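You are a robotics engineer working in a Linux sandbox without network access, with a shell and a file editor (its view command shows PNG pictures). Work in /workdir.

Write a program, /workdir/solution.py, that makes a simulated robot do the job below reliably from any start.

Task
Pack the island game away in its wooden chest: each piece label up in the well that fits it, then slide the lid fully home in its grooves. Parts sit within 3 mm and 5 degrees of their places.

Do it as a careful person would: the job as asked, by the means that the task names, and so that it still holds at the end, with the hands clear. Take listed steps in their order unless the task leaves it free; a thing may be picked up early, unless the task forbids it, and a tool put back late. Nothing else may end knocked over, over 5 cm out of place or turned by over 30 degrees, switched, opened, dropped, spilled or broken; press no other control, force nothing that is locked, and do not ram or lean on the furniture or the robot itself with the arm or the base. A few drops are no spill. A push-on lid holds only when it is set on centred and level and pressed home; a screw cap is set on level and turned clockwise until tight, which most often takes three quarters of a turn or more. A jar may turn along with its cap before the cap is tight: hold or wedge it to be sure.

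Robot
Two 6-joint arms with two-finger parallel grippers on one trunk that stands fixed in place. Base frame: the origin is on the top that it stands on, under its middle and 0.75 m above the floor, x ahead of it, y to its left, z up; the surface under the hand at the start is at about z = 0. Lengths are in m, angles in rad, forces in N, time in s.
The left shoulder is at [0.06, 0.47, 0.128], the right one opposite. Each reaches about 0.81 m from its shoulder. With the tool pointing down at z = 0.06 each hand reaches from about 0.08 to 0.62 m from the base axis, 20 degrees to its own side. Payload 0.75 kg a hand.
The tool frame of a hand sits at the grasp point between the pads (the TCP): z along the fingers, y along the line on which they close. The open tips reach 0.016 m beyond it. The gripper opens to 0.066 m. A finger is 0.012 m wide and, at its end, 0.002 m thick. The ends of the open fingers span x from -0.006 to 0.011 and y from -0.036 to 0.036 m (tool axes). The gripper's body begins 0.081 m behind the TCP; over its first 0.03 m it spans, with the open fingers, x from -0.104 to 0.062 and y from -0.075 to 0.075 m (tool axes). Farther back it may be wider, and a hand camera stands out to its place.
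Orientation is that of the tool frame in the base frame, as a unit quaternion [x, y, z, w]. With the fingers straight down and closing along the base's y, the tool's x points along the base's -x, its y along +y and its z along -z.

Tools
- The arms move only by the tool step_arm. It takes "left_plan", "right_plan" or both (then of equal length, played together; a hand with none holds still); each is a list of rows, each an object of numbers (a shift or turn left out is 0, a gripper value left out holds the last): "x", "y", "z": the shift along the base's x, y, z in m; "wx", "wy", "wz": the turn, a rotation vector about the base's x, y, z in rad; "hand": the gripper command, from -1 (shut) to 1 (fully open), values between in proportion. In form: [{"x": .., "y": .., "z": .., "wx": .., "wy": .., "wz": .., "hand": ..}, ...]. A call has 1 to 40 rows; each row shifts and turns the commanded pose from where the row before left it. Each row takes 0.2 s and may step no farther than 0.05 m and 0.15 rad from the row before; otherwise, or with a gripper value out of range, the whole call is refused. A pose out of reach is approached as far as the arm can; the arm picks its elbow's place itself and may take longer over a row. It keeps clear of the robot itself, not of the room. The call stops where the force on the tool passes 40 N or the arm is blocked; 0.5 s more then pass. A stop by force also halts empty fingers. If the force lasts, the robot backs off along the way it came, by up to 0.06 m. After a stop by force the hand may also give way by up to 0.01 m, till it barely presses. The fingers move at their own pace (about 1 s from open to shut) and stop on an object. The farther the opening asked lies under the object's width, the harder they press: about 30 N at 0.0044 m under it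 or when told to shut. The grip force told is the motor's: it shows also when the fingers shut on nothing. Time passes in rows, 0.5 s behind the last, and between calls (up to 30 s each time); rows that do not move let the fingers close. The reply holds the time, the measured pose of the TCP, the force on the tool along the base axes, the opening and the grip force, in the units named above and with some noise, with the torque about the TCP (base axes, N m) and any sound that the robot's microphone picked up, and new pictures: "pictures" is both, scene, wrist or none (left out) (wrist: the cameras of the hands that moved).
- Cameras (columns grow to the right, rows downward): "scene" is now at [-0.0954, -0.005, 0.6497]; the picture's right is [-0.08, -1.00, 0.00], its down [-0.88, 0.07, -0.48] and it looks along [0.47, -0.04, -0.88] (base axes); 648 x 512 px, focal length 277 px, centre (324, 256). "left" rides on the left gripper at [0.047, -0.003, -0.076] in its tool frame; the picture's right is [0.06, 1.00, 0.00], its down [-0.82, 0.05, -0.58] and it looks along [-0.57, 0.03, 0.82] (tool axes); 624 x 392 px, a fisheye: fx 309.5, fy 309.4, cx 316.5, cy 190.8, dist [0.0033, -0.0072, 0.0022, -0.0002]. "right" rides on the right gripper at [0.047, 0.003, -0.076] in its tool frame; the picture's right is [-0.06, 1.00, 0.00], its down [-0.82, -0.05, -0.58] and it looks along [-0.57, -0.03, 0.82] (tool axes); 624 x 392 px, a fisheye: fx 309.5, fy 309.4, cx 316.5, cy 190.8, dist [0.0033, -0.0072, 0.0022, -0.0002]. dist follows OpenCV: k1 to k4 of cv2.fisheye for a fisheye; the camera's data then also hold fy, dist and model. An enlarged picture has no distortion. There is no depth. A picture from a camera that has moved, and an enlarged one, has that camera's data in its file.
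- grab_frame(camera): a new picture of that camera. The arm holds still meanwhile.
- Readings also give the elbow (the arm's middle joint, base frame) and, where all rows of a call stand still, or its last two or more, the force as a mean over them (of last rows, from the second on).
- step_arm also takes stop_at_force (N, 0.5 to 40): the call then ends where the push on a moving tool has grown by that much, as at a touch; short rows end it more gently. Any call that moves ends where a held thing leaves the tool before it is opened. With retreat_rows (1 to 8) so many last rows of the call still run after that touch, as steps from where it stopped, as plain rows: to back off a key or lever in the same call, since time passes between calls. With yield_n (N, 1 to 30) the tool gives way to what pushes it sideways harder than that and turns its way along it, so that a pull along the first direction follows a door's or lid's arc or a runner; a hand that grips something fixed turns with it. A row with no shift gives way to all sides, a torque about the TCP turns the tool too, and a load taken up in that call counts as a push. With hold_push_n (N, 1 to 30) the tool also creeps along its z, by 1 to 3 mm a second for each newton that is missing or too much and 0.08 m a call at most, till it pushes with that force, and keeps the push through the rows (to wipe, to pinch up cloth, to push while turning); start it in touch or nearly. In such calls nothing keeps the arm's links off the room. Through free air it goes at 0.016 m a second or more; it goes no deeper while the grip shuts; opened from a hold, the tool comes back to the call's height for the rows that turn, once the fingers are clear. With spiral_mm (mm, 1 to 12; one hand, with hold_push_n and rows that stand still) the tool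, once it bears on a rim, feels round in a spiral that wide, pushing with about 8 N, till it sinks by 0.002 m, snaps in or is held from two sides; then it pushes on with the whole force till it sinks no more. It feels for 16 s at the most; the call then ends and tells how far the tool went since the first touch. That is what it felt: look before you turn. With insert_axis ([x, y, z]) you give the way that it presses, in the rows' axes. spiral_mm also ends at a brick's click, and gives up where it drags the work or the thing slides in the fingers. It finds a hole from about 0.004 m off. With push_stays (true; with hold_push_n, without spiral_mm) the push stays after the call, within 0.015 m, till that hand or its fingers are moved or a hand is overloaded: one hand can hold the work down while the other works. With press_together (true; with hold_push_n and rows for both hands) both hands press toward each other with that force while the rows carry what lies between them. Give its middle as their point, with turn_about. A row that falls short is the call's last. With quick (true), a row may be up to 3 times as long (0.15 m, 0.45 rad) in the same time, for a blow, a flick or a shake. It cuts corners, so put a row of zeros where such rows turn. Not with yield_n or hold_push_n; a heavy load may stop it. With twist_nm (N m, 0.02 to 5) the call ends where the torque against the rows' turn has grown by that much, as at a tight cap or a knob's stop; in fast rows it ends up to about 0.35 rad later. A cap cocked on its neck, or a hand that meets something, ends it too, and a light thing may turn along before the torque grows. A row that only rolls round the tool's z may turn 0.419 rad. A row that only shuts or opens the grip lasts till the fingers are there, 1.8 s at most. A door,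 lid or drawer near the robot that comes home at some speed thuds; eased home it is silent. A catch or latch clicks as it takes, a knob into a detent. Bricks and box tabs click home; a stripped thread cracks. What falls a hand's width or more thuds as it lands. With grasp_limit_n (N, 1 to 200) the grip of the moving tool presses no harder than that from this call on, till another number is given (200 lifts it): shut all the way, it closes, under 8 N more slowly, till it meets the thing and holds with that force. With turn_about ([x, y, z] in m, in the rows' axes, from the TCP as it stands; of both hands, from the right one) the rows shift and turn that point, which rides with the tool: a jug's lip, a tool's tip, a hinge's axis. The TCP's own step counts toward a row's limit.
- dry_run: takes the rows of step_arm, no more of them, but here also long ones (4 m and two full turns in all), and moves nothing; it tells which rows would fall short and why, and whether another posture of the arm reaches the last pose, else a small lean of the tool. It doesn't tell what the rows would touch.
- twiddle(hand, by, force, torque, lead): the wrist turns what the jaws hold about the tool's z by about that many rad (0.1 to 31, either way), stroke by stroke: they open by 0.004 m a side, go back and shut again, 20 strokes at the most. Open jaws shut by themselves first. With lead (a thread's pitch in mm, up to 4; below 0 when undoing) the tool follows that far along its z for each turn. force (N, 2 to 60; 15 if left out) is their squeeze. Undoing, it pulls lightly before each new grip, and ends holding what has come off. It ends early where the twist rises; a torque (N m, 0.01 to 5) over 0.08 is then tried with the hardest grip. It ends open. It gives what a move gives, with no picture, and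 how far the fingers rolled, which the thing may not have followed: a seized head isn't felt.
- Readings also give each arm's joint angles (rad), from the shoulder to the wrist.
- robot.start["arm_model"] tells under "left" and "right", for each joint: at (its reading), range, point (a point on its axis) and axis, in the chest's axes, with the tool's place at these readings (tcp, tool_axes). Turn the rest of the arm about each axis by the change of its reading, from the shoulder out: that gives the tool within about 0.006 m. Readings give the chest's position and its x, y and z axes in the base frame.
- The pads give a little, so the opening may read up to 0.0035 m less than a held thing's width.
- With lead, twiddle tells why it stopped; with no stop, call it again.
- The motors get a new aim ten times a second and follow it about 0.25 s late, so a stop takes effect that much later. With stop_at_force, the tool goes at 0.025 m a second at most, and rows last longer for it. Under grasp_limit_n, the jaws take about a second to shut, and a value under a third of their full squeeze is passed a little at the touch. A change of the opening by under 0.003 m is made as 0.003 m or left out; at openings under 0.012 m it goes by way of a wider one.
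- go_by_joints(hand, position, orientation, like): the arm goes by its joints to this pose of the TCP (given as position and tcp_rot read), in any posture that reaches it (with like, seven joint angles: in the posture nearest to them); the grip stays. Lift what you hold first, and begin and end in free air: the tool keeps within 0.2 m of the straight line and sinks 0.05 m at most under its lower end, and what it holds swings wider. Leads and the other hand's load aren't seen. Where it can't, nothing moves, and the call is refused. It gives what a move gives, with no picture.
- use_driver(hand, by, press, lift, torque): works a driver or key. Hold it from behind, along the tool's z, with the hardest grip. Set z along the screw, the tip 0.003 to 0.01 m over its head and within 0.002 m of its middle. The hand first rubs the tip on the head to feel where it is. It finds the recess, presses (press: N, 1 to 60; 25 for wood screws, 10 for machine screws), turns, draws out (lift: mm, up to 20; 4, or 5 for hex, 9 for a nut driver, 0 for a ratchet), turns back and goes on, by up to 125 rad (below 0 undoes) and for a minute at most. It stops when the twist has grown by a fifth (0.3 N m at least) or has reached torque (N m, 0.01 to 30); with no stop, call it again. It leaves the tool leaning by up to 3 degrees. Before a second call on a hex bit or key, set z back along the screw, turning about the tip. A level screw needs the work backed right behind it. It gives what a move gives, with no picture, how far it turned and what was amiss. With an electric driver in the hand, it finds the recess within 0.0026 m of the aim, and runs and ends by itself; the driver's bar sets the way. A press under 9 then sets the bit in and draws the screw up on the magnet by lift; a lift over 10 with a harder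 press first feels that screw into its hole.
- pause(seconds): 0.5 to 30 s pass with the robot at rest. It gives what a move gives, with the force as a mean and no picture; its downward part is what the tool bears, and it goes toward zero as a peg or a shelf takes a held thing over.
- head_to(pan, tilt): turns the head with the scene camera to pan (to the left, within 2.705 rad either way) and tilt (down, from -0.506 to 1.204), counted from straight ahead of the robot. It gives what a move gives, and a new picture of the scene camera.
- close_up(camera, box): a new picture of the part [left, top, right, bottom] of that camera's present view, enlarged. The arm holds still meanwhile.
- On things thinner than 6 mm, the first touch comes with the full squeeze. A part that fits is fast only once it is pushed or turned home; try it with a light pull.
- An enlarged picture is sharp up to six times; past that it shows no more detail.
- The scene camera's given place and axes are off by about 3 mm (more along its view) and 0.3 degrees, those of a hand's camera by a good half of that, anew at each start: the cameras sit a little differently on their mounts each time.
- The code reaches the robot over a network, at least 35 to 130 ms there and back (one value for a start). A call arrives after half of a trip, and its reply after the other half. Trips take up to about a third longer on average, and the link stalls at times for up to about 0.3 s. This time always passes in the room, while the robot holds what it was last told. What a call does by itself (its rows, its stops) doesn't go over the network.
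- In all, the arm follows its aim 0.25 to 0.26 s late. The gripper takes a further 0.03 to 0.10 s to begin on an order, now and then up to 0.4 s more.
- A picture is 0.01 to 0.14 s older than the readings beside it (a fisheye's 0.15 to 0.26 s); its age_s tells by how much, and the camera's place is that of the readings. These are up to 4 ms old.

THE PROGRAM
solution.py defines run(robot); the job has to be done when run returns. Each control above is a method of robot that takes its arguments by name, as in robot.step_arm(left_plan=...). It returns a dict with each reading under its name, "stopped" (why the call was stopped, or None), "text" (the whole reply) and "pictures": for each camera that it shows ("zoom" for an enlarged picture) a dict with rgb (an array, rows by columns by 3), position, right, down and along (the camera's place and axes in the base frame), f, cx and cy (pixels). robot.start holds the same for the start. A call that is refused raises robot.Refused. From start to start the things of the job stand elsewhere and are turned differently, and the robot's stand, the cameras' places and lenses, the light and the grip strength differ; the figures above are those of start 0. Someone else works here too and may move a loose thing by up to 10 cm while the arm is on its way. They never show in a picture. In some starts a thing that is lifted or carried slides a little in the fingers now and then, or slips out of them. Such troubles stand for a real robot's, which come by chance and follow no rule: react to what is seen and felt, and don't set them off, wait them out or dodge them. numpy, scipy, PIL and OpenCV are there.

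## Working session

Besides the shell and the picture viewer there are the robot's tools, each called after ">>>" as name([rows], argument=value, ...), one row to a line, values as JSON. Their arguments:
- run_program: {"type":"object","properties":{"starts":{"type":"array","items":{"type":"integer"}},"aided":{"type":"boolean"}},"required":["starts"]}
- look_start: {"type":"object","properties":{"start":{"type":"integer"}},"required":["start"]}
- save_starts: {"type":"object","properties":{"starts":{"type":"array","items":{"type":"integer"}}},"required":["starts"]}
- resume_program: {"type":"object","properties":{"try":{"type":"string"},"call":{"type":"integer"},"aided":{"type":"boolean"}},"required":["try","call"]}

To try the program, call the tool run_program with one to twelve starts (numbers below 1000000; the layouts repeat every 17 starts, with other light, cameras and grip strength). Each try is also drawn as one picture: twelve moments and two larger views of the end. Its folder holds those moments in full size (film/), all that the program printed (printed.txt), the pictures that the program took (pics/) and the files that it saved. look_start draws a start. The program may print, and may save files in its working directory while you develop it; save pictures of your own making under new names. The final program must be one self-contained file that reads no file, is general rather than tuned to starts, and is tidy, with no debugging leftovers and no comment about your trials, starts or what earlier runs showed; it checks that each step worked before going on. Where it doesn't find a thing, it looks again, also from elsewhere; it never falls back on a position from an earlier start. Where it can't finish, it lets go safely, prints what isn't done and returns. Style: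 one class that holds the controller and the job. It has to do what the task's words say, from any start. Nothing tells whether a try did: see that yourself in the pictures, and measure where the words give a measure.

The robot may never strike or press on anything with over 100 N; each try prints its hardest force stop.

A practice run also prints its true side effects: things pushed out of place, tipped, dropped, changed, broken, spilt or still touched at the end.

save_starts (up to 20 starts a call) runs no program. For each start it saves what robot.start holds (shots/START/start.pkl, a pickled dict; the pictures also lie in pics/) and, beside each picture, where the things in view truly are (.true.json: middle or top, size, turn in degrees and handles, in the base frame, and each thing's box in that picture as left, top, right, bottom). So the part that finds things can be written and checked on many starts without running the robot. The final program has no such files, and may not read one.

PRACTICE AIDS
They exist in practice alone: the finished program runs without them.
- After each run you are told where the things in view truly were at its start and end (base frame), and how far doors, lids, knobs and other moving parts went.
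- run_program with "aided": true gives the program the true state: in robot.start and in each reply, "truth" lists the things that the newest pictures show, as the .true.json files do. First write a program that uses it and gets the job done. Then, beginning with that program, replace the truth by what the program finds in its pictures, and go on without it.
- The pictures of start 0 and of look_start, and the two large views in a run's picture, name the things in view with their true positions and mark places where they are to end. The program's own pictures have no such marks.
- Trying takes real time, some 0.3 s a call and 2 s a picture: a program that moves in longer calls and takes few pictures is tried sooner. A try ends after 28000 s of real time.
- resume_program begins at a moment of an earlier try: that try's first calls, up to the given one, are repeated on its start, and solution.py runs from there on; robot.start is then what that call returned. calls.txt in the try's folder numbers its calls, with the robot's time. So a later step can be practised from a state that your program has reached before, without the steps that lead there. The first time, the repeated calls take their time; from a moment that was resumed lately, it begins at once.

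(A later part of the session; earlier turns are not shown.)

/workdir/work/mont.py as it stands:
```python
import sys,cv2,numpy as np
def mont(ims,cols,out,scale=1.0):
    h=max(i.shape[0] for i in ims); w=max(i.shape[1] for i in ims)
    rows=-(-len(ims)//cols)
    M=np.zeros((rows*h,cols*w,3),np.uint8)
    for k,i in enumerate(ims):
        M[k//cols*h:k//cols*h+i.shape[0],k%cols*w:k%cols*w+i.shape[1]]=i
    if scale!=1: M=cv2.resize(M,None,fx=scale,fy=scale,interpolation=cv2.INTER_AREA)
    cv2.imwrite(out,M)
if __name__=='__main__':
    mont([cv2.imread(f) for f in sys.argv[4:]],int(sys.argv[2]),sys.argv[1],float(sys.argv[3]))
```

```bash
cd /workdir && cat src/p3_vision.py src/p4_arm.py
```

```text
# ---------------------------------------------------------------- seeing

def colour_maps(rgb):
    """How well each pixel agrees with each of COLOURS, from 0 to 1."""
    smooth = cv2.GaussianBlur(rgb, (0, 0), 0.8) + 8
    u, v = np.log(smooth[..., 0] / smooth[..., 1]), np.log(smooth[..., 1] / smooth[..., 2])
    hue, depth = np.arctan2(v, u) / DEG, np.hypot(u, v)

    def near(middle, width, full):
        return np.exp(-(((hue - middle + 180) % 360 - 180) / width) ** 4) * np.minimum(depth / full, 1) ** 2

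    white = 2 * smooth.min(2) / 255
    yellow = np.clip((v - 1.5 * u) / 0.6, 0, 1) * near(80, 25, 0.1)
    return np.stack([white, near(-135, 30, 0.45), near(-165, 35, 0.4), near(170, 28, 0.5), near(118, 25, 0.5),
                     near(8, 16, 0.7), near(30, 19, 0.4), yellow, near(60, 20, 0.3),
                     np.exp(-(depth / 0.28) ** 4)]).astype(np.float32)


def make_view(picture):
    rgb = picture["rgb"].astype(np.float32)
    axes = Rotation.from_matrix(np.array([picture["right"], picture["down"], picture["along"]]).T)
    return Record(lens=picture, rgb=rgb, maps=colour_maps(rgb), clear=np.ones(rgb.shape[:2], np.uint8),
                  pose=pose(axes.as_matrix(), picture["position"]))


def project(view, points):
    """Pixels of points given in the camera's frame."""
    lens, x, y, z = view.lens, points[..., 0], points[..., 1], points[..., 2]
    if lens.get("model") == "fisheye":
        r = np.hypot(x, y) + 1e-9
        t = np.arctan2(r, z)
        scale = t * np.polyval([*lens["dist"][::-1], 1], t * t) / r
    else:
        scale = 1 / np.maximum(z, 1e-3)
    return np.stack([lens["cx"] - 0.5 + lens["f"] * scale * x,
                     lens["cy"] - 0.5 + lens.get("fy", lens["f"]) * scale * y], -1)


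def pixel_index(view, uv):
    """Nearest row and column, and whether they show the room."""
    height, width = view.clear.shape
    column = np.clip(uv[..., 0] + 0.5, 0, width - 1).astype(int)
    row = np.clip(uv[..., 1] + 0.5, 0, height - 1).astype(int)
    inside = (column > 2) & (column < width - 3) & (row > 2) & (row < height - 3)
    return row, column, inside & (view.clear[row, column] > 0)


def hidden(eye, points, blocks):
    """Which points have one of the convex blocks (bounding planes) between them and the eye."""
    result = np.zeros(len(points), bool)
    for planes in blocks:
        start = planes[:, :3] @ eye + planes[:, 3] + 0.3 * MM
        slope = (points - eye) @ planes[:, :3].T + 1e-12
        t = -start / slope
        result |= np.where(slope < 0, t, 0).max(1).clip(0) < np.where(slope > 0, t, 1).min(1).clip(None, 1)
    return result


def showing(shape, eyes, rows=slice(None)):
    """For each eye (in the shape's frame), which edge samples make a line in the picture."""
    points, face, beyond = shape.points[rows], shape.face[rows], shape.beyond[rows]
    front = eyes @ face.T > (points * face).sum(1)
    other = eyes @ beyond.T - (points * beyond).sum(1)
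    wide = other > 0.2 * np.linalg.norm(eyes, axis=1)[:, None]
    return front & ((other < 0) | (wide & shape.crease[rows]))


def trace(view, points, along):
    """Pixels of edge samples (camera frame) and the picture directions toward their faces."""
    uv = project(view, points)
    tangent = unit(project(view, points + along * 0.1 * MM) - uv)
    return uv, tangent[:, ::-1] * (1, -1)


def contrast(view, shape, poses, spread, rows):
    """Mean colour step across the shape's edges, for a stack of poses in the camera's frame."""
    R, p = poses[:, :3, :3], poses[:, :3, 3]
    k, i = np.nonzero(showing(shape, -np.einsum("kji,kj->ki", R, p), rows))
    i = rows[i]
    points = np.einsum("kij,kj->ki", R[k], shape.points[i]) + p[k]
    uv, inward = trace(view, points, np.einsum("kij,kj->ki", R[k], shape.along[i]))
    inward *= np.maximum(spread * view.lens["f"] / np.linalg.norm(points, axis=1), 1)[:, None]
    row_in, column_in, seen_in = pixel_index(view, uv + inward)
    row_out, column_out, seen_out = pixel_index(view, uv - inward)
    seen = seen_in & seen_out
    step = view.maps[shape.colours[i], row_in, column_in] - view.maps[shape.colours[i], row_out, column_out]
    total = np.bincount(k, np.clip(step, -0.7, 0.7) * seen, len(poses))
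    return total / (np.bincount(k, 0.8 * seen + 0.2, len(poses)) + 1)


def thinned(rows, count):
    return np.random.default_rng(0).permutation(rows)[:count]


def search(view, shape, guess, covariance, blocks):
    """Pose of best contrast among those that the covariance allows around a guess."""
    rng = np.random.default_rng(0)
    rows = np.arange(len(shape.points))
    rows = thinned(rows[~hidden(inverse(guess)[:3, 3], shape.points, blocks)], 400)
    root = np.linalg.cholesky(covariance)
    best = np.zeros((1, 6))
    for count, width, spread in ((1200, 1.2, 5), (500, 0.5, 4), (400, 0.3, 3), (300, 0.15, 2), (300, 0.08, 1.5)):
        trial = np.r_[best, best[rng.integers(len(best), size=count)] + width * rng.normal(size=(count, 6))]
        score = contrast(view, shape, guess @ twist(trial @ root.T), spread * MM, rows)
        best = trial[np.argsort(0.001 * (trial ** 2).sum(1) - score)[:count // 50]]
    return guess @ twist(root @ best[0])


def find_edges(view, uv, inward, colours, reach):
    """Offset (pixels, inward) of the likeliest colour edge at each sample, and whether it is a clear one."""
    offsets = np.arange(-reach - 2, reach + 2.01, 0.5)
    line = uv[:, None] + inward[:, None] * offsets[:, None]
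    aside = (inward[:, ::-1] * (1, -1))[:, None]
    profile = sum(cv2.remap(view.rgb, (line + k * aside).astype(np.float32), None, cv2.INTER_CUBIC,
                            borderMode=cv2.BORDER_REPLICATE) for k in (-1, 0, 1)) / 3
    slope = np.linalg.norm(profile[:, 2:] - profile[:, :-2], axis=2)
    before, here, after = slope[:, 2:-4], slope[:, 3:-3], slope[:, 4:-2]
    row, column, _ = pixel_index(view, line)
    agreement = view.maps[colours[:, None], row, column]
    step = agreement[:, 8:] - agreement[:, :-8]
    offsets = offsets[4:-4]
    score = ((here > before) & (here >= after)) * np.sqrt(here) * (0.2 + np.clip(step / 0.15, 0, 1))
    score *= np.exp(-(offsets / reach) ** 2)
    best = np.arange(len(uv)), score.argmax(1)
    a, b, c = before[best], here[best], after[best]
    peak = offsets[best[1]] + 0.25 * (a - c) / np.minimum(a - 2 * b + c, -1e-6)
    return np.where(score[best] > 0, peak, 0), (score[best] > 0) & (b > 5) & (step[best] > 0.04)


def refine(view, shape, T, guess, covariance, blocks):
    """Fits the shape's edges from pose T on, held loosely to the guess; None if too little shows.

    Light bleeds over edges, so all edges of one colour may lie a fraction of a pixel in or out.
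    """
    prior = block_diag(np.linalg.inv(covariance), np.eye(len(COLOURS)) / 0.4 ** 2)
    nudges = twist(np.eye(6) * 1e-5)
    first = np.clip(3 * MM * view.lens["f"] / np.linalg.norm(apply(T, shape.middle)), 4, 14)
    for reach in np.round(np.r_[first, np.geomspace(first, 2, 4), 2]):
        eye = inverse(T)[:3, 3]
        rows = np.flatnonzero(showing(shape, eye[None])[0])
        rows = rows[~hidden(eye, shape.points[rows], blocks)]
        uv, inward = trace(view, apply(T, shape.points[rows]), shape.along[rows] @ T[:3, :3].T)
        seen = pixel_index(view, uv)[2]
        rows, uv, inward = rows[seen], uv[seen], inward[seen]
        if len(rows) < 12:
            return None
        offset, clear = find_edges(view, uv, inward, shape.colours[rows], reach)
        slopes = [((project(view, apply(T @ nudge, shape.points[rows])) - uv) * inward).sum(1) / 1e-5
                  for nudge in nudges]
        J = np.c_[np.transpose(slopes), np.eye(len(COLOURS))[shape.colours[rows]]]
        step = np.zeros(J.shape[1])
        away = np.r_[untwist(inverse(guess) @ T), step[6:]]
        for scale in (reach / 2, reach / 4, reach / 4):
            weight = clear / (1 + ((offset - J @ step) / scale) ** 2) ** 2 / 0.3 ** 2 / max(1, len(rows) / 40)
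            normal = J.T @ (J * weight[:, None]) + prior
            step = np.linalg.solve(normal, J.T @ (weight * offset) - prior @ away)
        T = T @ twist(step[:6])
    information = normal[:6, :6] - prior[:6, :6] - normal[:6, 6:] @ np.linalg.solve(normal[6:, 6:], normal[6:, :6])
    good = clear & (abs(offset - J @ step) < 0.8)
    return Record(pose=T, information=information, support=good.sum() / (len(rows) + 5), rows=rows, good=good,
                  contrast=contrast(view, shape, T[None], 1.5 * MM, rows)[0])


def lasting_error(T):
    """Covariance of what a fit at pose T gets wrong however many edges it sees."""
    sight_line = T[:3, :3].T @ T[:3, 3]
    distance = np.linalg.norm(sight_line)
    return block_diag(np.outer(sight_line, sight_line) * 0.004 ** 2 + np.eye(3) * (0.0007 * distance) ** 2,
                      np.eye(3) * (0.15 + 0.6 * distance) ** 2 * DEG ** 2)


def convincing(fit):
    return fit is not None and fit.support > 0.4 and fit.contrast > 0.15


def candidates(view, camera, shape, rest):
    """The likeliest places on the table for a shape that rests in a given way, as (score, pose)."""
    extent = shape.size.max()
    step = np.clip(extent / 14, 4 * MM, 14 * MM)
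    places = lattice((-0.1, -0.62), (0.72, 0.62), step)
    middles = apply(inverse(camera), at_height(places, apply(rest, shape.middle)[2]))
    row, column, seen = pixel_index(view, project(view, middles))
    half = (0.6 * extent * view.lens["f"] / np.linalg.norm(middles, axis=1)).astype(int) + 1
    sums = cv2.integral(view.maps[shape.colour])
    share = sum(a * b * sums[np.clip(row + a * half, 0, len(sums) - 1),
                             np.clip(column + b * half, 0, sums.shape[1] - 1)]
                for a in (-1, 1) for b in (-1, 1)) / (2 * half) ** 2
    places = places[seen & (share > 0.05)]
    upright = abs(rest[2, 2]) > 0.9
    sweep = 0 if shape.round and upright else np.pi if upright and len(shape.turns) > 1 else 2 * np.pi
    yaws = np.arange(0, sweep + 1e-6, min(3.2 * step / extent, 15 * DEG))
    poses = np.tile([turn(2, yaw) @ rest for yaw in yaws], (len(places), 1, 1, 1))
    poses[..., :2, 3] += places[:, None]
    poses = poses.reshape(-1, 4, 4)
    rows = np.arange(len(shape.points))
    rows = thinned(rows, 300 if shape.round else 130)
    score = np.concatenate([contrast(view, shape, inverse(camera) @ poses[k:k + 4000], 0.7 * step, rows)
                            for k in range(0, len(poses), 4000)] + [[]])
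    found = []
    while len(found) < 3 and score.max(initial=0) > 0.05:
        best = poses[score.argmax()]
        found.append((score.max(), best))
        alike = np.einsum("kij,ij->k", poses[:, :3, :3], best[:3, :3]) > 2.5
        score[alike & (np.linalg.norm(poses[:, :2, 3] - best[:2, 3], axis=1) < 3 * step)] = 0
    return found


# ---------------------------------------------------------------- the arms

SHOULDERS = {"left": np.array([0.06, 0.47, 0.128]), "right": np.array([0.06, -0.47, 0.128])}
UPPER_ARM, FOREARM, HAND = np.array([0.05955, 0, 0.3]), 0.3, 0.1998
STRAIGHT = np.arctan2(UPPER_ARM[0], UPPER_ARM[2])
PLAY = np.array([3, 15, 8, 3, 4, 4]) * 1e-3  # how far friction keeps each joint behind its command
DOWN = turn(1, np.pi)
HAND_CAMERA = shift(0.047, 0, -0.076)
FULL_GAP = 0.066

# Cross-sections of a finger in mm: z, x from, x to, y from, y to (y counts from the pad).
FINGER = [(16, -2, 9, 0, 2), (-20, -11, 16, 3, 17), (-44, -19, 24, 5, 26), (-56, -23, 34, 6, 28),
          (-81, -23, 34, 6, 28)]
# Blocks of the gripper's body in mm: x from, x to, y from, y to, z from, z to.
BODY = [(-35, 35, -75, 75, -100, -81), (35, 65, -15, 15, -100, -72), (-120, -35, -27, 27, -160, -100),
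        (-35, 35, -40, 40, -220, -100)]
# The table, the camera's mast and the arms' bases.
FIXTURES = [solid(rectangle(3000, 3000), -100, 0), solid(rectangle(150, 60) - (45, 0), 0, 700),
            solid(circle(115), 0, 30)]
FIXTURES += [solid(circle(diameter) + shoulder[:2] / MM, 0, height)
             for shoulder in SHOULDERS.values() for diameter, height in ((200, 20), (150, 170))]


def links(side, q):
    """Poses of the shoulder, the elbow, the wrist and the tool."""
    shoulder = shift(*SHOULDERS[side]) @ turn(2, q[0]) @ turn(1, q[1])
    elbow = shoulder @ shift(*UPPER_ARM) @ turn(1, q[2])
    wrist = elbow @ shift(0, 0, FOREARM) @ turn(2, q[3]) @ turn(1, q[4]) @ turn(2, q[5])
    return shoulder, elbow, wrist, wrist @ shift(0, 0, HAND)


def tool_pose(side, q):
    return links(side, q)[-1]


def solve_joints(side, T):
    """Joint angles, elbow up, for a tool pose or a stack of them; out of reach the arm is straight."""
    R = T[..., :3, :3]
    x, y, z = np.moveaxis(T[..., :3, 3] - HAND * R[..., 2] - SHOULDERS[side], -1, 0)
    upper, radius, swing = np.linalg.norm(UPPER_ARM), np.hypot(x, y), np.arctan2(y, x)
    bend = np.arccos(np.clip((radius ** 2 + z ** 2 - upper ** 2 - FOREARM ** 2) / (2 * upper * FOREARM), -1, 1))
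    rise = np.arctan2(radius, z) - np.arctan2(FOREARM * np.sin(bend), upper + FOREARM * np.cos(bend))
    pitch = rise + bend
    ahead = np.stack([np.cos(swing) * np.sin(pitch), np.sin(swing) * np.sin(pitch), np.cos(pitch)], -1)
    across = np.stack([-np.sin(swing), np.cos(swing), 0 * swing], -1)
    M = np.stack([np.cross(across, ahead), across, ahead], -2) @ R
    sign = np.where(M[..., 0, 2] < 0, -1, 1)
    return np.stack([swing, rise - STRAIGHT, bend + STRAIGHT,
                     np.arctan2(sign * M[..., 1, 2], sign * M[..., 0, 2]),
                     sign * np.arccos(np.clip(M[..., 2, 2], -1, 1)),
                     np.arctan2(sign * M[..., 2, 1], -sign * M[..., 2, 0])], -1)


def strain(q):
    """Cost of a posture: it grows toward the joints' limits and is infinite beyond them."""
    swing, rise, bend, roll, pitch, spin = np.moveaxis(q, -1, 0)
    bend = bend - STRAIGHT
    allowed = ((bend > 0.3) & (bend < 2.75) & (abs(swing) < 2.4) & (rise > -1.2) & (rise < 1.17)
               & (abs(roll) < 1.3) & (abs(pitch) > 0.2) & (pitch < 2.1) & (abs(spin) < 2.8))
    cost = 4 * np.maximum(0.7 - bend, 0) ** 2 + 0.05 * spin ** 2 + 2 * np.maximum(abs(spin) - 2.3, 0) ** 2
    return np.where(allowed, cost + 4 * np.maximum(0.5 - abs(pitch), 0) ** 2, np.inf)


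def finger_parts(gap):
    """Points along the edges of the convex parts of both fingers, in the tool frame."""
    rings = [np.array([(x, y, z) for x in (x0, (x0 + x1) / 2, x1) for y in (y0, y1)]) * MM + (0, gap / 2, 0)
             for z, x0, x1, y0, y1 in FINGER]
    parts = [np.linspace(a, b, 12).reshape(-1, 3) for a, b in zip(rings, rings[1:])]
    return parts + [part * (1, -1, 1) for part in parts]


BODY_PARTS = [lattice(block[::2], block[1::2], 25) * MM for block in BODY]


def hand_points(gap):
    return np.vstack(finger_parts(gap) + BODY_PARTS)


def moved_planes(T, planes):
    normals = planes[:, :3] @ T[:3, :3].T
    return np.c_[normals, planes[:, 3] - normals @ T[:3, 3]]


def clearance(points, blocks):
    """About how far the points stay from the nearest of the convex blocks; below zero they are in it."""
    planes, starts = np.vstack(blocks), np.cumsum([0] + [len(b) for b in blocks[:-1]])
    return np.maximum.reduceat(planes[:, :3] @ points.T + planes[:, 3:], starts).min()


def mask_out(view, parts, margin):
    """Marks convex parts (points in the camera's frame) as standing in front of the room."""
    for points in parts:
        points = points[points[:, 2] > 5 * MM]
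        if len(points) > 2:
            hull = cv2.convexHull(np.clip(project(view, points), -4000, 4000).astype(np.int32))
            cv2.fillConvexPoly(view.clear, hull, 0)
            cv2.polylines(view.clear, [hull], True, 0, 2 * margin + 1)
```

```bash
cd /workdir && sed -n 1,290p src/p5_packer.py
```

```text
# ---------------------------------------------------------------- the job

CARRY_HEIGHT = 0.082  # of the lowest point of the hand and its load
GRIP_FORCE = 15
ROW_KEYS = ("x", "y", "z", "wx", "wy", "wz")


class Packer:
    """Keeps one estimate of the things, the arms' offsets and the cameras' mounts, and works from it.

    A step that goes wrong raises RuntimeError; the job then regroups and plans afresh.
    """

    def __init__(self, robot):
        self.robot = robot
        self.state, self.covariance = np.zeros(0), np.zeros((0, 0))
        self.head_slot = self.new_slot(doubt(np.eye(4), 3, 4, 0.3, 0.3))
        self.arms = [self.new_arm(side) for side in SHOULDERS]
        self.chest = self.new_thing("chest", chest_shape())
        self.lid = self.new_thing("lid", lid_shape())
        self.pieces = [self.new_thing(name, piece_shape(*data)) for name, data in PIECES.items()]
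        self.things = [self.chest, self.lid] + self.pieces
        self.overview = None
        self.read(robot.start)

    def new_slot(self, covariance):
        self.state = np.r_[self.state, np.zeros(6)]
        self.covariance = block_diag(self.covariance, covariance)
        return slice(len(self.state) - 6, len(self.state))

    def new_thing(self, name, shape):
        return Record(name=name, shape=shape, slot=self.new_slot(np.zeros((6, 6))), base=None, arm=None,
                      seated=False)

    def new_arm(self, side):
        """The joints' offsets turn the hand by degrees but shift its tip by millimetres only."""
        q = solve_joints(side, shift(0.33, SHOULDERS[side][1] / 4, 0.1) @ DOWN)
        tip = np.stack([tool_pose(side, q + e * 1e-5)[:3, 3] - tool_pose(side, q)[:3, 3] for e in np.eye(6)], 1)
        tip /= 1e-5 * 7 * MM
        offsets = np.linalg.inv(np.diag((np.array([1.5, 2, 3, 4, 4, 3]) * DEG) ** -2) + tip.T @ tip)
        return Record(side=side, slot=self.new_slot(offsets), mount=self.new_slot(doubt(np.eye(4), 1.7, 1.7, 0.2, 0.2)),
                      joints=None, gap=FULL_GAP, lag=np.zeros(6), load=None, calibrated=False, parked=False)

    # ------------------------------------------------------------ what is where

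    def read(self, reply):
        for arm in self.arms:
            rotation = Rotation.from_quat(reply[arm.side + "_tcp_rot"]).as_matrix()
            joints = solve_joints(arm.side, pose(rotation, reply[arm.side + "_position"]))
            if arm.joints is not None:
                drift = 0.004 * np.linalg.norm(joints - arm.joints) + 1e-4
                self.covariance[arm.slot, arm.slot] += np.eye(6) * drift ** 2
            arm.joints, arm.gap = joints, reply[arm.side + "_finger_gap"]

    def tool(self, arm, x=None):
        return tool_pose(arm.side, arm.joints + (self.state if x is None else x)[arm.slot])

    def where(self, thing, x=None):
        x = self.state if x is None else x
        T = thing.base @ twist(x[thing.slot])
        if thing.arm:
            return self.tool(thing.arm, x) @ T
        return self.where(self.chest, x) @ T if thing.seated else T

    def camera(self, view, x=None):
        x = self.state if x is None else x
        if view.arm:
            mount = HAND_CAMERA @ twist(x[view.arm.mount]) @ inverse(HAND_CAMERA)
            return self.tool(view.arm, x) @ mount @ inverse(tool_pose(view.arm.side, view.arm.joints)) @ view.pose
        eye = shift(*view.pose[:3, 3])
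        return eye @ twist(x[self.head_slot]) @ inverse(eye) @ view.pose

    def put(self, thing, T, covariance, arm=None, seated=False):
        """Starts the estimate of a thing afresh at pose T: loose, in a hand or in its well."""
        if thing.arm:
            thing.arm.load = None
        thing.arm, thing.seated = arm, seated
        if arm:
            arm.load = thing
        thing.base = inverse(self.tool(arm) if arm else self.where(self.chest) if seated else np.eye(4)) @ T
        self.state[thing.slot] = 0
        self.covariance[thing.slot], self.covariance[:, thing.slot] = 0, 0
        self.covariance[thing.slot, thing.slot] = covariance

    def lose(self, thing):
        self.put(thing, np.eye(4), 0)
        thing.base = None

    def blocks(self, *leave_out, fixtures=True):
        """Bounding planes of everything known, but for the things to leave out."""
        result = [s.planes for s in FIXTURES] if fixtures else []
        for thing in self.things:
            if thing.base is not None and not any(thing is other for other in leave_out):
                result += [moved_planes(self.where(thing), s.planes) for s in thing.shape.solids]
        return result

    # ------------------------------------------------------------ looking

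    def view(self, picture, arm=None):
        """Prepares a picture and masks the robot in it."""
        view = make_view(picture)
        view.arm = arm
        to_camera = inverse(self.camera(view))
        for other in self.arms:
            if other is arm:
                mask_out(view, [apply(to_camera @ self.tool(arm), p) for p in finger_parts(arm.gap)], 4)
            elif not other.parked:
                frames = links(other.side, other.joints + self.state[other.slot])
                parts = [apply(frames[-1], p) for p in finger_parts(other.gap) + BODY_PARTS]
                girth = lattice([-0.04] * 3, [0.04] * 3, 1)
                parts += [np.r_[a[:3, 3] + girth, b[:3, 3] + girth] for a, b in zip(frames[:2], frames[1:3])]
                mask_out(view, [apply(to_camera, p) for p in parts], 3)
        return view

    def relative(self, view, thing, x):
        return inverse(self.camera(view, x)) @ self.where(thing, x)

    def sensitivity(self, view, thing, x):
        back = inverse(self.relative(view, thing, x))
        return np.stack([untwist(back @ self.relative(view, thing, x + 1e-5 * e)) for e in np.eye(len(x))], 1) / 1e-5

    def match(self, view, thing, slack):
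        """Best fit of a thing near its expected place, allowing it the slack of having moved."""
        guess, H = self.relative(view, thing, self.state), self.sensitivity(view, thing, self.state)
        expected = H @ self.covariance @ H.T + np.eye(6) * 1e-10
        back = inverse(self.where(thing))
        blocks = thing.shape.shades + [moved_planes(back, b) for b in self.blocks(thing, fixtures=False)]
        starts = guess, search(view, thing.shape, guess, expected + slack, blocks)
        fits = [refine(view, thing.shape, T, guess, expected + slack, blocks) for T in starts]
        fit = max(filter(None, fits), key=lambda f: f.support, default=None)
        if fit:
            away = untwist(inverse(guess) @ fit.pose)
            trust = np.linalg.inv(np.eye(6) + fit.information @ lasting_error(fit.pose))
            fit.pull, fit.information = trust @ np.linalg.solve(expected + slack, away), trust @ fit.information
            g = fit.pull + fit.information @ away
            tight, loose = (g @ np.linalg.solve(fit.information + np.linalg.inv(c), g) for c in (expected, expected + slack))
            fit.surprise = loose - tight
        return fit

    def sight(self, view, thing, slack=None):
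        """Updates the estimate from a picture of a thing; False if the thing isn't seen there."""
        if slack is None:
            T = self.where(thing)
            slack = doubt(T, 2, 3, 3, 3, self.tool(thing.arm)[:3, 3]) if thing.arm else doubt(T, 6, 1, 0.1, 4)
        fit = self.match(view, thing, slack)
        if not convincing(fit):
            return False
        if fit.surprise > 12:
            self.covariance[thing.slot, thing.slot] += slack
        x, P = self.state, self.covariance
        for _ in range(2):
            H = self.sensitivity(view, thing, x)
            error = untwist(inverse(fit.pose) @ self.relative(view, thing, x))
            gain = P @ H.T @ np.linalg.inv(np.eye(6) + fit.information @ H @ P @ H.T)
            x = self.state + gain @ (fit.pull + fit.information @ (H @ (x - self.state) - error))
        P = P - gain @ fit.information @ H @ P
        self.state, self.covariance = x, (P + P.T) / 2
        return True

    def hunt(self, views, thing, rests=(np.eye(4),)):
        """Looks for a loose thing anywhere in the pictures."""
        shape, options = thing.shape, []
        self.lose(thing)
        others = self.blocks(fixtures=False)
        for view, rest in itertools.product(views, rests):
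            rest = shift(0, 0, 2.5 * MM * (thing is not self.chest)) @ grounded(shape, rest)
            options += [(score, T, view) for score, T in candidates(view, self.camera(view), shape, rest)
                        if not others or clearance(apply(T, shape.middle[None]), others) > 0]
        best, best_merit = None, 0
        for _, T, view in sorted(options, key=lambda option: -option[0])[:5]:
            covariance = doubt(T, max(5, shape.size.max() / 20 / MM), 0.3 if thing is self.chest else 2.5, 0.1, 7)
            self.put(thing, T, covariance)
            fit = self.match(view, thing, 0)
            if convincing(fit) and fit.support * fit.contrast > best_merit:
                best, best_merit = (T, covariance, view), fit.support * fit.contrast
        self.lose(thing)
        if best:
            self.put(thing, *best[:2])
            self.sight(best[2], thing, 0)
        return bool(best)

    def zoom(self, points):
        """Enlarged picture from the head of the part of the room round some points."""
        uv = project(self.overview, apply(inverse(self.camera(self.overview)), points))
        size = np.array(self.overview.clear.shape[::-1])
        low, high = np.clip(uv.min(0), 0, size - 20), np.clip(uv.max(0), 20, size)
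        box = [int(v) for v in np.r_[low, np.maximum(high, low + 20)]]
        return self.view(self.robot.close_up(camera="scene", box=box)["pictures"]["zoom"])

    def survey(self, things):
        """Finds things from the head, with the arms out of the way."""
        for arm in self.arms:
            self.park(arm)
        for pan, tilt in ((0, 1.0), (0.25, 1.1), (-0.25, 0.9)):
            reply = self.robot.head_to(pan=pan, tilt=tilt)
            self.read(reply)
            self.overview = self.view(reply["pictures"]["scene"])
            self.covariance[self.head_slot, self.head_slot] += doubt(np.eye(4), 0.5, 0.5, 0.1, 0.1)
            tiles = []
            for thing in things:
                if thing is self.chest or thing is self.lid:
                    self.hunt([self.overview], thing)
                    continue
                tiles = tiles or [self.zoom(lattice((x - 0.23, y - 0.23, 0), (x + 0.23, y + 0.23, 0.05), 1))
                                  for x in (0.14, 0.5) for y in (0.36, 0, -0.36)]
                self.hunt(tiles, thing)
            things = [thing for thing in things if thing.base is None]
            if not things:
                return

    def locate(self, view, thing):
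        """Confirms a loose thing's place from a hand's picture; a step can't go on if it has moved far."""
        before = self.where(thing)
        if not self.sight(view, thing):
            self.hunt([view], thing)
            raise RuntimeError(f"the {thing.name} is not where it was")
        moved = difference(self.where(thing), before)
        if np.linalg.norm(moved[:2]) > 20 * MM:
            raise RuntimeError(f"the {thing.name} has moved")

    # ------------------------------------------------------------ moving

    def send(self, arm, steps, look=False, gap=None, rest=1, **options):
        """Plays shifts and turns of the commanded pose; gives the hand's view if asked to look."""
        rows = []
        for step in steps:
            n = int(max(np.linalg.norm(step[:3]) / 0.048, np.linalg.norm(step[3:]) / 0.145)) + 1
            rows += [dict(zip(ROW_KEYS, (step / n).tolist())) for _ in range(n)]
        rows += [dict(x=0.0) for _ in range(rest + look)]
        if gap is not None:
            rows[0]["hand"] = float(np.clip(2 * gap / FULL_GAP - 1, -1, 1))
        arm.parked = False
        for k in range(0, len(rows), 40):
            pictures = "wrist" if look and k + 40 >= len(rows) else "none"
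            reply = self.robot.step_arm(**{arm.side + "_plan": rows[k:k + 40]}, pictures=pictures, **options)
            self.read(reply)
            short = [key for key in reply if key.startswith(arm.side) and "out of reach" in key]
            if reply["stopped"] or short:
                arm.lag = np.zeros(6)
                raise RuntimeError(reply["stopped"] or short[0])
        return self.view(reply["pictures"][arm.side], arm) if look else None

    def follow(self, arm, path, **options):
        """Goes through joint readings, leading each joint by its play."""
        q, steps = arm.joints, []
        command = tool_pose(arm.side, q + arm.lag)
        for goal in path:
            arm.lag, q = np.clip(arm.lag + 8 * (goal - q), -PLAY, PLAY), goal
            steps.append(difference(tool_pose(arm.side, q + arm.lag), command))
            command = tool_pose(arm.side, q + arm.lag)
        return self.send(arm, steps, **options)

    def joints_for(self, arm, T):
        return solve_joints(arm.side, T) - self.state[arm.slot]

    def line(self, arm, start, end, step):
        d = difference(end, start)
        n = int(max(np.linalg.norm(d[:3]) / step, np.linalg.norm(d[3:]) / (4 * step))) + 1
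        between = [pose(twist(d * t)[:3, :3] @ start[:3, :3], start[:3, 3] + d[:3] * t) for t in np.arange(1, n + 1) / n]
        return list(self.joints_for(arm, np.array(between)))

    def go(self, arm, *poses, step=0.015, **options):
        """Moves the tool along straight lines."""
        poses = [self.tool(arm), *poses]
        path = [q for start, end in zip(poses, poses[1:]) for q in self.line(arm, start, end, step)]
        return self.follow(arm, path, **options)

    def slide(self, arm, *shifts, **options):
        """Shifts the command as it is; fine as long as the joints end by moving as they last did."""
        T, steps = self.tool(arm), []
        for d in shifts:
            a, b = self.joints_for(arm, np.array([T, shift(*d) @ T]))
            arm.lag, T = np.clip(arm.lag + 8 * (b - a), -PLAY, PLAY), shift(*d) @ T
            steps.append(difference(tool_pose(arm.side, b), tool_pose(arm.side, a)) * (1, 1, 1, 0, 0, 0))
        return self.send(arm, steps, **options)

    def raised(self, T, corners=None):
        """Tool pose or poses lifted so that the fingertips and a load's corners (tool frame) clear everything."""
        points = np.r_[[(0, 0, 0.016)], np.zeros((0, 3)) if corners is None else corners]
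        lowest = (T[..., 2, :3] @ points.T).min(-1) + T[..., 2, 3]
        result = T.copy()
        result[..., 2, 3] += np.maximum(CARRY_HEIGHT - lowest, 0)
        return result

    def travel(self, arm, goal, **options):
        """Rises, then swings over everything to a pose above the goal."""
        load = arm.load and apply(inverse(self.tool(arm)) @ self.where(arm.load), arm.load.shape.corners)
        start = self.raised(self.tool(arm), load)
        path = self.line(arm, self.tool(arm), start, 0.02)
        a, b = self.joints_for(arm, np.array([start, shift(0, 0, 0.012) @ self.raised(goal, load)]))
```

```bash
cd /workdir && sed -n 290,600p src/p5_packer.py; cat work/dev.py work/lib.py
```

```text
        a, b = self.joints_for(arm, np.array([start, shift(0, 0, 0.012) @ self.raised(goal, load)]))
        n = int(max(abs(b - a) / (0.07, 0.08, 0.12, 0.2, 0.2, 0.2))) + 3
        for t in np.linspace(0, 1, n + 1):
            q = a + (b - a) * t * t * (3 - 2 * t)
            path.append(self.joints_for(arm, self.raised(tool_pose(arm.side, q + self.state[arm.slot]), load)))
        path.append(self.joints_for(arm, self.raised(goal, load)))
        return self.follow(arm, path, **options)

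    def park(self, arm):
        if not arm.parked:
            side = np.sign(SHOULDERS[arm.side][1])
            self.travel(arm, shift(0.27, side * 0.62, 0.2) @ turn(2, side * 35 * DEG) @ DOWN, rest=0)
            arm.parked = True

    def take_turn(self, arm):
        """Clears the other arm away; an arm's first turn begins with a look into the chest."""
        for other in self.arms:
            if other is not arm:
                self.park(other)
        if not arm.calibrated:
            x, y, _ = self.where(self.chest)[:3, 3] - SHOULDERS[arm.side]
            ahead = shift(*SHOULDERS[arm.side][:2], 0.16) @ turn(2, np.arctan2(y, x))
            view = self.travel(arm, ahead @ shift(np.clip(np.hypot(x, y) - 0.03, 0.25, 0.52), 0, 0) @ DOWN,
                               gap=FULL_GAP, look=True)
            self.locate(view, self.chest)
            arm.calibrated = True

    def settle(self, arm, thing, goal, back, tolerance, point=(0, 0, 0)):
        """Brings a point of the held thing to its place by repeating one stroke, which evens out the play."""
        for attempt in range(5):
            now = self.where(thing)
            error = apply(goal, point) - apply(now, point)
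            across = error - unit(back[0]) * (error @ unit(back[0]))
            turned = np.linalg.norm(difference(goal, now)[3:]) > (0.4 + 0.2 * attempt) * DEG
            if not turned and np.linalg.norm(across) < tolerance and np.linalg.norm(error) < 1.5 * MM:
                return
            if turned:
                target = goal @ inverse(now) @ self.tool(arm)
                self.go(arm, shift(*(0.6 * back[0] + back[1])) @ target, shift(*(0.3 * back[0])) @ target, target,
                        step=0.01)
            else:
                self.slide(arm, back[0] + back[1] + error, np.zeros(3), -0.4 * back[0] - back[1],
                           -0.3 * back[0], -0.3 * back[0])

    # ------------------------------------------------------------ planning

    def grips(self, piece, T):
        """Ways to hold a piece that rests at pose T, as (cost, tool pose in the piece's frame, width)."""
        shape, result = piece.shape, []
        k = np.argmax(abs(T[2, :3]))
        up = np.eye(3)[k] * np.sign(T[2, k])
        if shape.round and k == 2:
            axes = [S[:3, 1] for S in shape.turns]
        else:
            axes = [s * np.eye(3)[j] for j in range(3) if j != k and not (shape.round and j == 2) for s in (1, -1)]
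        for axis, lean in itertools.product(axes, (0, 10, 20, 30, 40, 50, -10, -20, -30, -40, -50)):
            width = shape.size[0] if shape.round else abs(axis) @ shape.size
            if width < FULL_GAP - 8 * MM:
                point = shape.middle + up * (shape.size[k] / 2 - (5 + abs(lean) / 12) * MM)
                frame = pose(np.c_[np.cross(axis, -up), axis, -up], point)
                cost = (lean / 30) ** 2 + (lean < 0) + width * 10
                result.append((cost, frame @ turn(1, -lean * DEG) @ shift(-4 * MM, 0, -8 * MM), width))
        return result

    def effort(self, arm, T, corners=None):
        """Strain of reaching tool poses and of rising from them."""
        return np.maximum(strain(self.joints_for(arm, T)), strain(self.joints_for(arm, self.raised(T, corners))))

    def best_seat(self, arm, piece, grip, width):
        """Easiest way into the well with this grip, as (cost, seat in the chest's frame, height of release)."""
        chest, best = self.where(self.chest), (np.inf, None, None)
        if not -0.15 < grip[2, 0] * np.sign(-grip[2, 2]) * -1 < 0.45 or grip[2, 2] > 0:
            return best
        seats = piece.shape.seat @ np.array(piece.shape.turns)
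        efforts = self.effort(arm, chest @ seats @ grip, apply(inverse(grip), piece.shape.corners))
        blocks, hand = self.blocks(piece), hand_points(width + 4 * MM)
        for k in np.argsort(efforts):
            for height in (0, 2, 4, 6, 7):
                if efforts[k] + 0.15 * height < best[0]:
                    room = clearance(apply(shift(0, 0, height * MM) @ chest @ seats[k] @ grip, hand), blocks)
                    cost = efforts[k] + 0.15 * height + 0.4 * max(2.5 - room / MM, 0)
                    if room > -0.5 * MM and cost < best[0]:
                        best = cost, seats[k], height * MM
        return best

    def seat_costs(self, arm, piece, grips):
        """Cost of seating the piece with each grip; grips that differ by a turn of the piece cost the same."""
        known = {}
        for _, grip, width in grips:
            key = (*grip[2].round(4), round(width, 4))
            if key not in known:
                known[key] = self.best_seat(arm, piece, grip, width)[0]
            yield known[key]

    def free_spots(self, piece):
        """Bare, level places away from other things, as points on the table or on a tray."""
        radius = np.linalg.norm(piece.shape.size[:2]) / 2
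        blocks, result = self.blocks(piece)[1:], []
        to_camera = inverse(self.camera(self.overview))
        disc = np.vstack([at_height(circle(2 * r), 0) for r in np.linspace(0, radius + 0.012, 6)])
        for x, y in lattice((0.1, -0.3), (0.52, 0.3), 0.025):
            if clearance(np.array([[x, y, 0.015]]), blocks) > radius + 0.03:
                row, column, _ = pixel_index(self.overview, project(self.overview, apply(to_camera, disc + (x, y, 0))))
                result += [(x, y, z) for colour, z in (("wood", 0), ("grey", 5 * MM))
                           if self.overview.maps[COLOURS.index(colour), row, column].min() > 0.4]
        return np.array(result).reshape(-1, 3)

    def stopovers(self, piece, rest):
        """Poses to put the piece down at, resting in a given way, and the cost of going on from each."""
        yaws = np.array([turn(2, a * 30 * DEG) for a in range(12)])
        spots = self.free_spots(piece)
        poses = (twist(np.c_[spots, 0 * spots])[:, None] @ yaws @ grounded(piece.shape, rest)).reshape(-1, 4, 4)
        costs = np.full(len(poses), np.inf)
        grips = [g for g in self.grips(piece, rest) if g[0] < 1.1]
        for arm in self.arms:
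            for (cost, grip, _), onward in zip(grips, self.seat_costs(arm, piece, grips)):
                costs = np.minimum(costs, cost + min(onward, 6) + self.effort(arm, poses @ grip))
        return poses, costs

    def best_stopover(self, arm, piece, grip, width, stopovers):
        poses, onward = stopovers
        costs = onward + self.effort(arm, poses @ grip, apply(inverse(grip), piece.shape.corners))
        blocks, hand = self.blocks(piece), hand_points(width + 10 * MM)
        for k in np.argsort(costs)[:100]:
            if costs[k] < np.inf and clearance(apply(poses[k] @ grip, hand), blocks) > 8 * MM:
                return costs[k], poses[k]
        return np.inf, None

    def best_pick(self, piece):
        """The arm, grip and finger opening that get a piece into its well most easily."""
        T, blocks, options = self.where(piece), self.blocks(piece), []
        grips = self.grips(piece, T)
        for arm in self.arms:
            efforts = self.effort(arm, T @ np.array([grip for _, grip, _ in grips]),)
            for (cost, grip, width), effort, onward in zip(grips, efforts, self.seat_costs(arm, piece, grips)):
                corners = apply(inverse(grip), piece.shape.corners)
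                if effort < np.inf and self.effort(arm, T @ grip, corners) < np.inf:
                    for spare in (16 * MM, 8 * MM):
                        gap = min(width + spare, FULL_GAP)
                        room = clearance(apply(T @ grip, hand_points(gap)), blocks)
                        if room > 4 * MM:
                            break
                    if room > 0:
                        options.append(Record(cost=cost + effort + 0.2 * max(8 - room / MM, 0), onward=onward,
                                              arm=arm, grip=grip, width=width, gap=gap))
        if not options:
            raise RuntimeError(f"no way to take the {piece.name}")
        if min(option.onward for option in options) == np.inf:
            stopovers = self.stopovers(piece, np.eye(4))
            options = sorted(options, key=lambda option: option.cost)[:12]
            for option in options:
                option.onward = self.best_stopover(option.arm, piece, option.grip, option.width, stopovers)[0]
        return min(options, key=lambda option: option.cost + min(option.onward, 100))

    # ------------------------------------------------------------ the pieces

    def pick(self, thing, plan):
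        arm = plan.arm
        view = self.travel(arm, self.where(thing) @ plan.grip, gap=plan.gap, look=True)
        self.locate(view, thing)
        for _ in range(3):
            self.locate(self.go(arm, shift(0, 0, 0.022) @ self.where(thing) @ plan.grip, look=True), thing)
            error = difference(self.where(thing) @ plan.grip, self.tool(arm))
            if np.linalg.norm(error[:2]) < 3 * MM and np.linalg.norm(error[3:]) < 2.5 * DEG:
                break
        self.go(arm, self.where(thing) @ plan.grip, step=0.008)
        if difference(self.where(thing) @ plan.grip, self.tool(arm))[2] < -1.5 * MM:
            self.go(arm, self.where(thing) @ plan.grip)
        self.send(arm, [], gap=0, grasp_limit_n=GRIP_FORCE)
        T = self.where(thing)
        if not -5 * MM < arm.gap - plan.width < 3 * MM:
            self.send(arm, [], gap=plan.gap)
            self.lose(thing)
            raise RuntimeError(f"missed the {thing.name}")
        self.put(thing, T, doubt(T, 1.5, 1, 1.5, 1.5, self.tool(arm)[:3, 3]), arm)

    def grip_on(self, thing):
        return inverse(self.where(thing)) @ self.tool(thing.arm)

    def check_load(self, view, thing):
        if not self.sight(view, thing):
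            if not self.sight(view, thing, doubt(self.where(thing), 4, 7, 9, 6, self.tool(thing.arm)[:3, 3])):
                raise RuntimeError(f"the {thing.name} is not seen in the hand")

    def let_go(self, arm, spare):
        """Opens the fingers and rises straight up; gives the hand's view from there."""
        self.send(arm, [], gap=arm.gap + spare)
        thing = arm.load
        T = self.where(thing)
        self.put(thing, T, doubt(T, 2, 2, 1, 2))
        return self.go(arm, self.raised(self.tool(arm)), step=0.01, look=True)

    def put_down(self, piece, T):
        arm = piece.arm
        self.check_load(self.travel(arm, T @ self.grip_on(piece), look=True), piece)
        self.go(arm, shift(0, 0, 8 * MM) @ T @ self.grip_on(piece))
        self.go(arm, shift(0, 0, -1 * MM) @ T @ self.grip_on(piece), step=0.005)
        view = self.let_go(arm, 12 * MM)
        self.put(piece, T, doubt(T, 4, 1.5, 0.1, 4))
        self.locate(view, piece)

    def misfit(self, piece, seat):
        """How far the piece's foot is off its well sideways, how high above the floor, and its tilt."""
        T = inverse(self.where(self.chest) @ seat) @ self.where(piece)
        foot = np.zeros((1, 3)) if piece.shape.round else piece.shape.corners[:4]
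        off = (apply(T, foot) - foot)[:, :2]
        return np.linalg.norm(off) if piece.shape.round else abs(off).max(), T[2, 3], angle_between(T[:3, 2], UP)

    def seat_pose(self, piece, seat, height):
        """Where the piece belongs at a height above its seat; a round one may keep its turn."""
        T = shift(0, 0, height) @ self.where(self.chest) @ seat
        if piece.shape.round:
            T = T @ turn(2, untwist(inverse(T) @ self.where(piece))[5])
        return T

    def insert(self, piece, seat, release):
        arm = piece.arm
        hover = (INSERT_TOP - WELL_FLOOR + 3) * MM

        def look(view):
            self.check_load(view, piece)
            self.covariance[self.chest.slot, self.chest.slot] += doubt(np.eye(4), 0.3, 0, 0, 0.1)
            self.locate(view, self.chest)

        look(self.travel(arm, self.where(self.chest) @ seat @ self.grip_on(piece), look=True))
        aside = unit(np.cross(UP, self.tool(arm)[:3, 3] - SHOULDERS[arm.side])) * 4 * MM
        target = self.seat_pose(piece, seat, hover) @ self.grip_on(piece)
        look(self.go(arm, shift(*aside + UP * 0.04) @ target, shift(0, 0, 0.015) @ target, target, look=True))
        for attempt in range(8):
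            off, height, tilt = self.misfit(piece, seat)
            if off < (0.45 + 0.05 * attempt) * MM and tilt < 1.5 * DEG and height > hover - 3 * MM:
                look(self.slide(arm, *[UP * (release - 1 * MM - height) / 5] * 5, look=True))
                if self.misfit(piece, seat)[1] < release + 2.5 * MM:
                    break
                self.slide(arm, UP * 0.02, UP * 0.02, -UP * 0.01, -UP * 0.01)
            self.settle(arm, piece, self.seat_pose(piece, seat, hover), (UP * 0.03, aside), 0.25 * MM)
            look(self.send(arm, [], rest=0, look=True))
        else:
            raise RuntimeError(f"the {piece.name} doesn't go into its well")
        T = self.seat_pose(piece, seat, 0)
        view = self.let_go(arm, 5 * MM)
        self.sight(view, self.chest)
        self.put(piece, T, doubt(T, 1, 3, 2, 1), seated=True)
        if not self.sight(view, piece):
            self.lose(piece)
            raise RuntimeError(f"the {piece.name} is not seen in its well")

    def pack(self, piece):
        """One step toward having the piece in its well."""
        if not piece.arm:
            plan = self.best_pick(piece)
            self.take_turn(plan.arm)
            self.pick(piece, plan)
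        arm, grip = piece.arm, self.grip_on(piece)
        _, seat, release = self.best_seat(arm, piece, grip, arm.gap)
        if seat is not None:
            return self.insert(piece, seat, release)
        _, spot = self.best_stopover(arm, piece, grip, arm.gap, self.stopovers(piece, np.eye(4)))
        if spot is None:
            raise RuntimeError(f"no place to put the {piece.name} down")
        self.put_down(piece, spot)

    def work(self):
        self.survey(self.things)
        for piece in self.pieces:
            for _ in range(6):
                try:
                    lost = [thing for thing in (self.chest, piece) if thing.base is None]
                    if lost:
                        self.survey(lost)
                    self.pack(piece)
                except RuntimeError as trouble:
                    print(trouble)
                    for arm in self.arms:
                        if arm.load and arm.gap < 0.01:
                            self.lose(arm.load)
                if piece.seated:
                    break
        for arm in self.arms:
            self.park(arm)


def run(robot):
    Packer(robot).work()


# ================= development wrapper =================
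import pickle, time, traceback
np.set_printoptions(precision=1,suppress=True,linewidth=200)
_TN={'chest':'wooden game chest','lid':'sliding lid'}
class _Rec:
    def __init__(s,robot):
        s._r=robot; s.start=robot.start; s.Refused=robot.Refused; s.log=[]; s.n=0; s.truth={}; s.keep('start',{},robot.start)
    def keep(s,name,kw,r):
        q=dict(r); q['pictures']={k:{a:b for a,b in p.items() if a!='rgb'} for k,p in r.get('pictures',{}).items()}
        s.log.append((s.n,name,kw,q)); s.last=r
        for t in r.get('truth',None) or []: s.truth[t['name']]=t
        if 'left_position' in r: s.t=r['t']
    def __getattr__(s,name):
        f=getattr(s._r,name)
        def call(**kw):
            r=f(**kw); s.n+=1; s.keep(name,kw,r)
            if r.get('stopped'): print('#%d STOPPED'%s.n,r['stopped'])
            for k in r:
                if 'sound' in k or 'heard' in k: print('#%d'%s.n,k,r[k])
            return r
        return call
class Dev(Packer):
    quiet=False
    def say(s,*a): print('#%d t%.0f'%(s.robot.n,s.robot.t),*a)
    def match(s,view,thing,slack):
        f=super().match(view,thing,slack); s.lastfit=f; return f
    def true_error(s,thing):
        t=s.robot.truth.get(_TN.get(thing.name,thing.name))
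        if not t or thing.base is None: return ''
        T=s.where(thing); e=(apply(T,thing.shape.middle)-t['centre'])*1e3
        return 'vs truth %s tilt %s'%(e,t['tilt'])
    def sight(s,view,thing,slack=None):
        g=s.relative(view,thing,s.state); ok=super().sight(view,thing,slack); f=s.lastfit
        if f:
            d=difference(s.camera(view)@f.pose,s.camera(view)@g)
            s.say('  see',view.arm.side if view.arm else 'head',thing.name,'held' if thing.arm else '','OK' if ok else 'FAIL','sup %.2f con %.2f n%d surp %.0f'%(f.support,f.contrast,len(f.rows),f.surprise),'inn',d[:3]*1e3,d[3:]/DEG,s.true_error(thing))
            if not hasattr(view,'im'):
                view.im=view.lens['rgb'][:,:,::-1].copy(); view.no=s.robot.n
            for u,gd in zip(project(view,apply(f.pose,thing.shape.points[f.rows])),f.good):
                cv2.circle(view.im,(int(round(u[0]*16)),int(round(u[1]*16))),14,(0,255,0) if gd else (0,0,255),-1,cv2.LINE_AA,4)
            if view.arm or not ok or thing.arm or thing.seated: cv2.imwrite('v%03d.jpg'%view.no,view.im,[cv2.IMWRITE_JPEG_QUALITY,90])
        else: s.say('  see',thing.name,'NOTHING')
        return ok
    def misfit(s,piece,seat):
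        r=super().misfit(piece,seat); T=inverse(s.where(s.chest)@seat)@s.where(piece); v=untwist(T)
        s.say('  misfit off %.2f h %.1f tilt %.1f'%(r[0]*1e3,r[1]*1e3,r[2]/DEG),'xy %.2f %.2f yaw %.2f'%(v[0]*1e3,v[1]*1e3,0 if piece.shape.round else v[5]/DEG)); return r
    def pick(s,thing,plan):
        s.say('PICK',thing.name,plan.arm.side,'lean %.0f'%(np.arcsin(np.clip(-(s.where(thing)@plan.grip)[2,0],-1,1))/DEG),'w %.0f cost %.1f onward %.1f'%(plan.width*1e3,plan.cost,plan.onward),'q',s.joints_for(plan.arm,s.where(thing)@plan.grip))
        super().pick(thing,plan); g=s.grip_on(thing); s.say('  held gap %.1f force'%(plan.arm.gap*1e3),s.robot.last[plan.arm.side+'_gripper_force'],'grip err',untwist(inverse(plan.grip)@g)*np.r_[[1e3]*3,[1/DEG]*3])
    def insert(s,piece,seat,release):
        s.say('INSERT',piece.name,'release %.0f'%(release*1e3),'q',s.joints_for(piece.arm,s.where(s.chest)@seat@s.grip_on(piece))); super().insert(piece,seat,release)
        s.say('  DONE',piece.name,untwist(inverse(seat)@inverse(s.where(s.chest))@s.where(piece))*np.r_[[1e3]*3,[1/DEG]*3])
    def put_down(s,piece,T):
        s.say('PUT DOWN',piece.name,T[:3,3]*1e3); super().put_down(piece,T)
    def survey(s,things):
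        s.say('SURVEY',[t.name for t in things]); super().survey(things)
def run(robot):
    r=_Rec(robot); t0=time.time(); p=Dev(r)
    try: p.work()
    except Exception: traceback.print_exc(file=__import__('sys').stdout)
    finally:
        for a in p.arms: print(a.side,'offsets',p.state[a.slot]/DEG,'mount',p.state[a.mount]*1e3)
        print('calls',r.n,'real %.0f s'%(time.time()-t0)); pickle.dump(r.log,open('log.pkl','wb'))
import glob,sys,pickle,time
src=''.join(open(f).read() for f in sorted(glob.glob('/workdir/src/p*.py')))
exec(compile(src,'all.py','exec'))
open('/tmp/all.py','w').write(src)
sys.path.insert(0,'/workdir/work')
from mont import mont
np.set_printoptions(precision=2,suppress=True,linewidth=200)
def draw(view,shape,f,im=None):
    if im is None: im=view.lens['rgb'][:,:,::-1].copy()
    for u,g in zip(project(view,apply(f.pose,shape.points[f.rows])),f.good):
        cv2.circle(im,(int(round(u[0]*16)),int(round(u[1]*16))),16,(0,255,0) if g else (0,0,255),-1,cv2.LINE_AA,4)
    return im
TN={'chest':'wooden game chest','lid':'sliding lid'}
def truth_pose(truth,name):
    t=[t for t in truth if t['name']==TN.get(name,name)][0]
    y=t['yaw']+(90 if name in('ship box','tide card box') else 0)
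    return shift(t['centre'][0],t['centre'][1],t['foot_top_z'][0])@turn(2,y*DEG)
```

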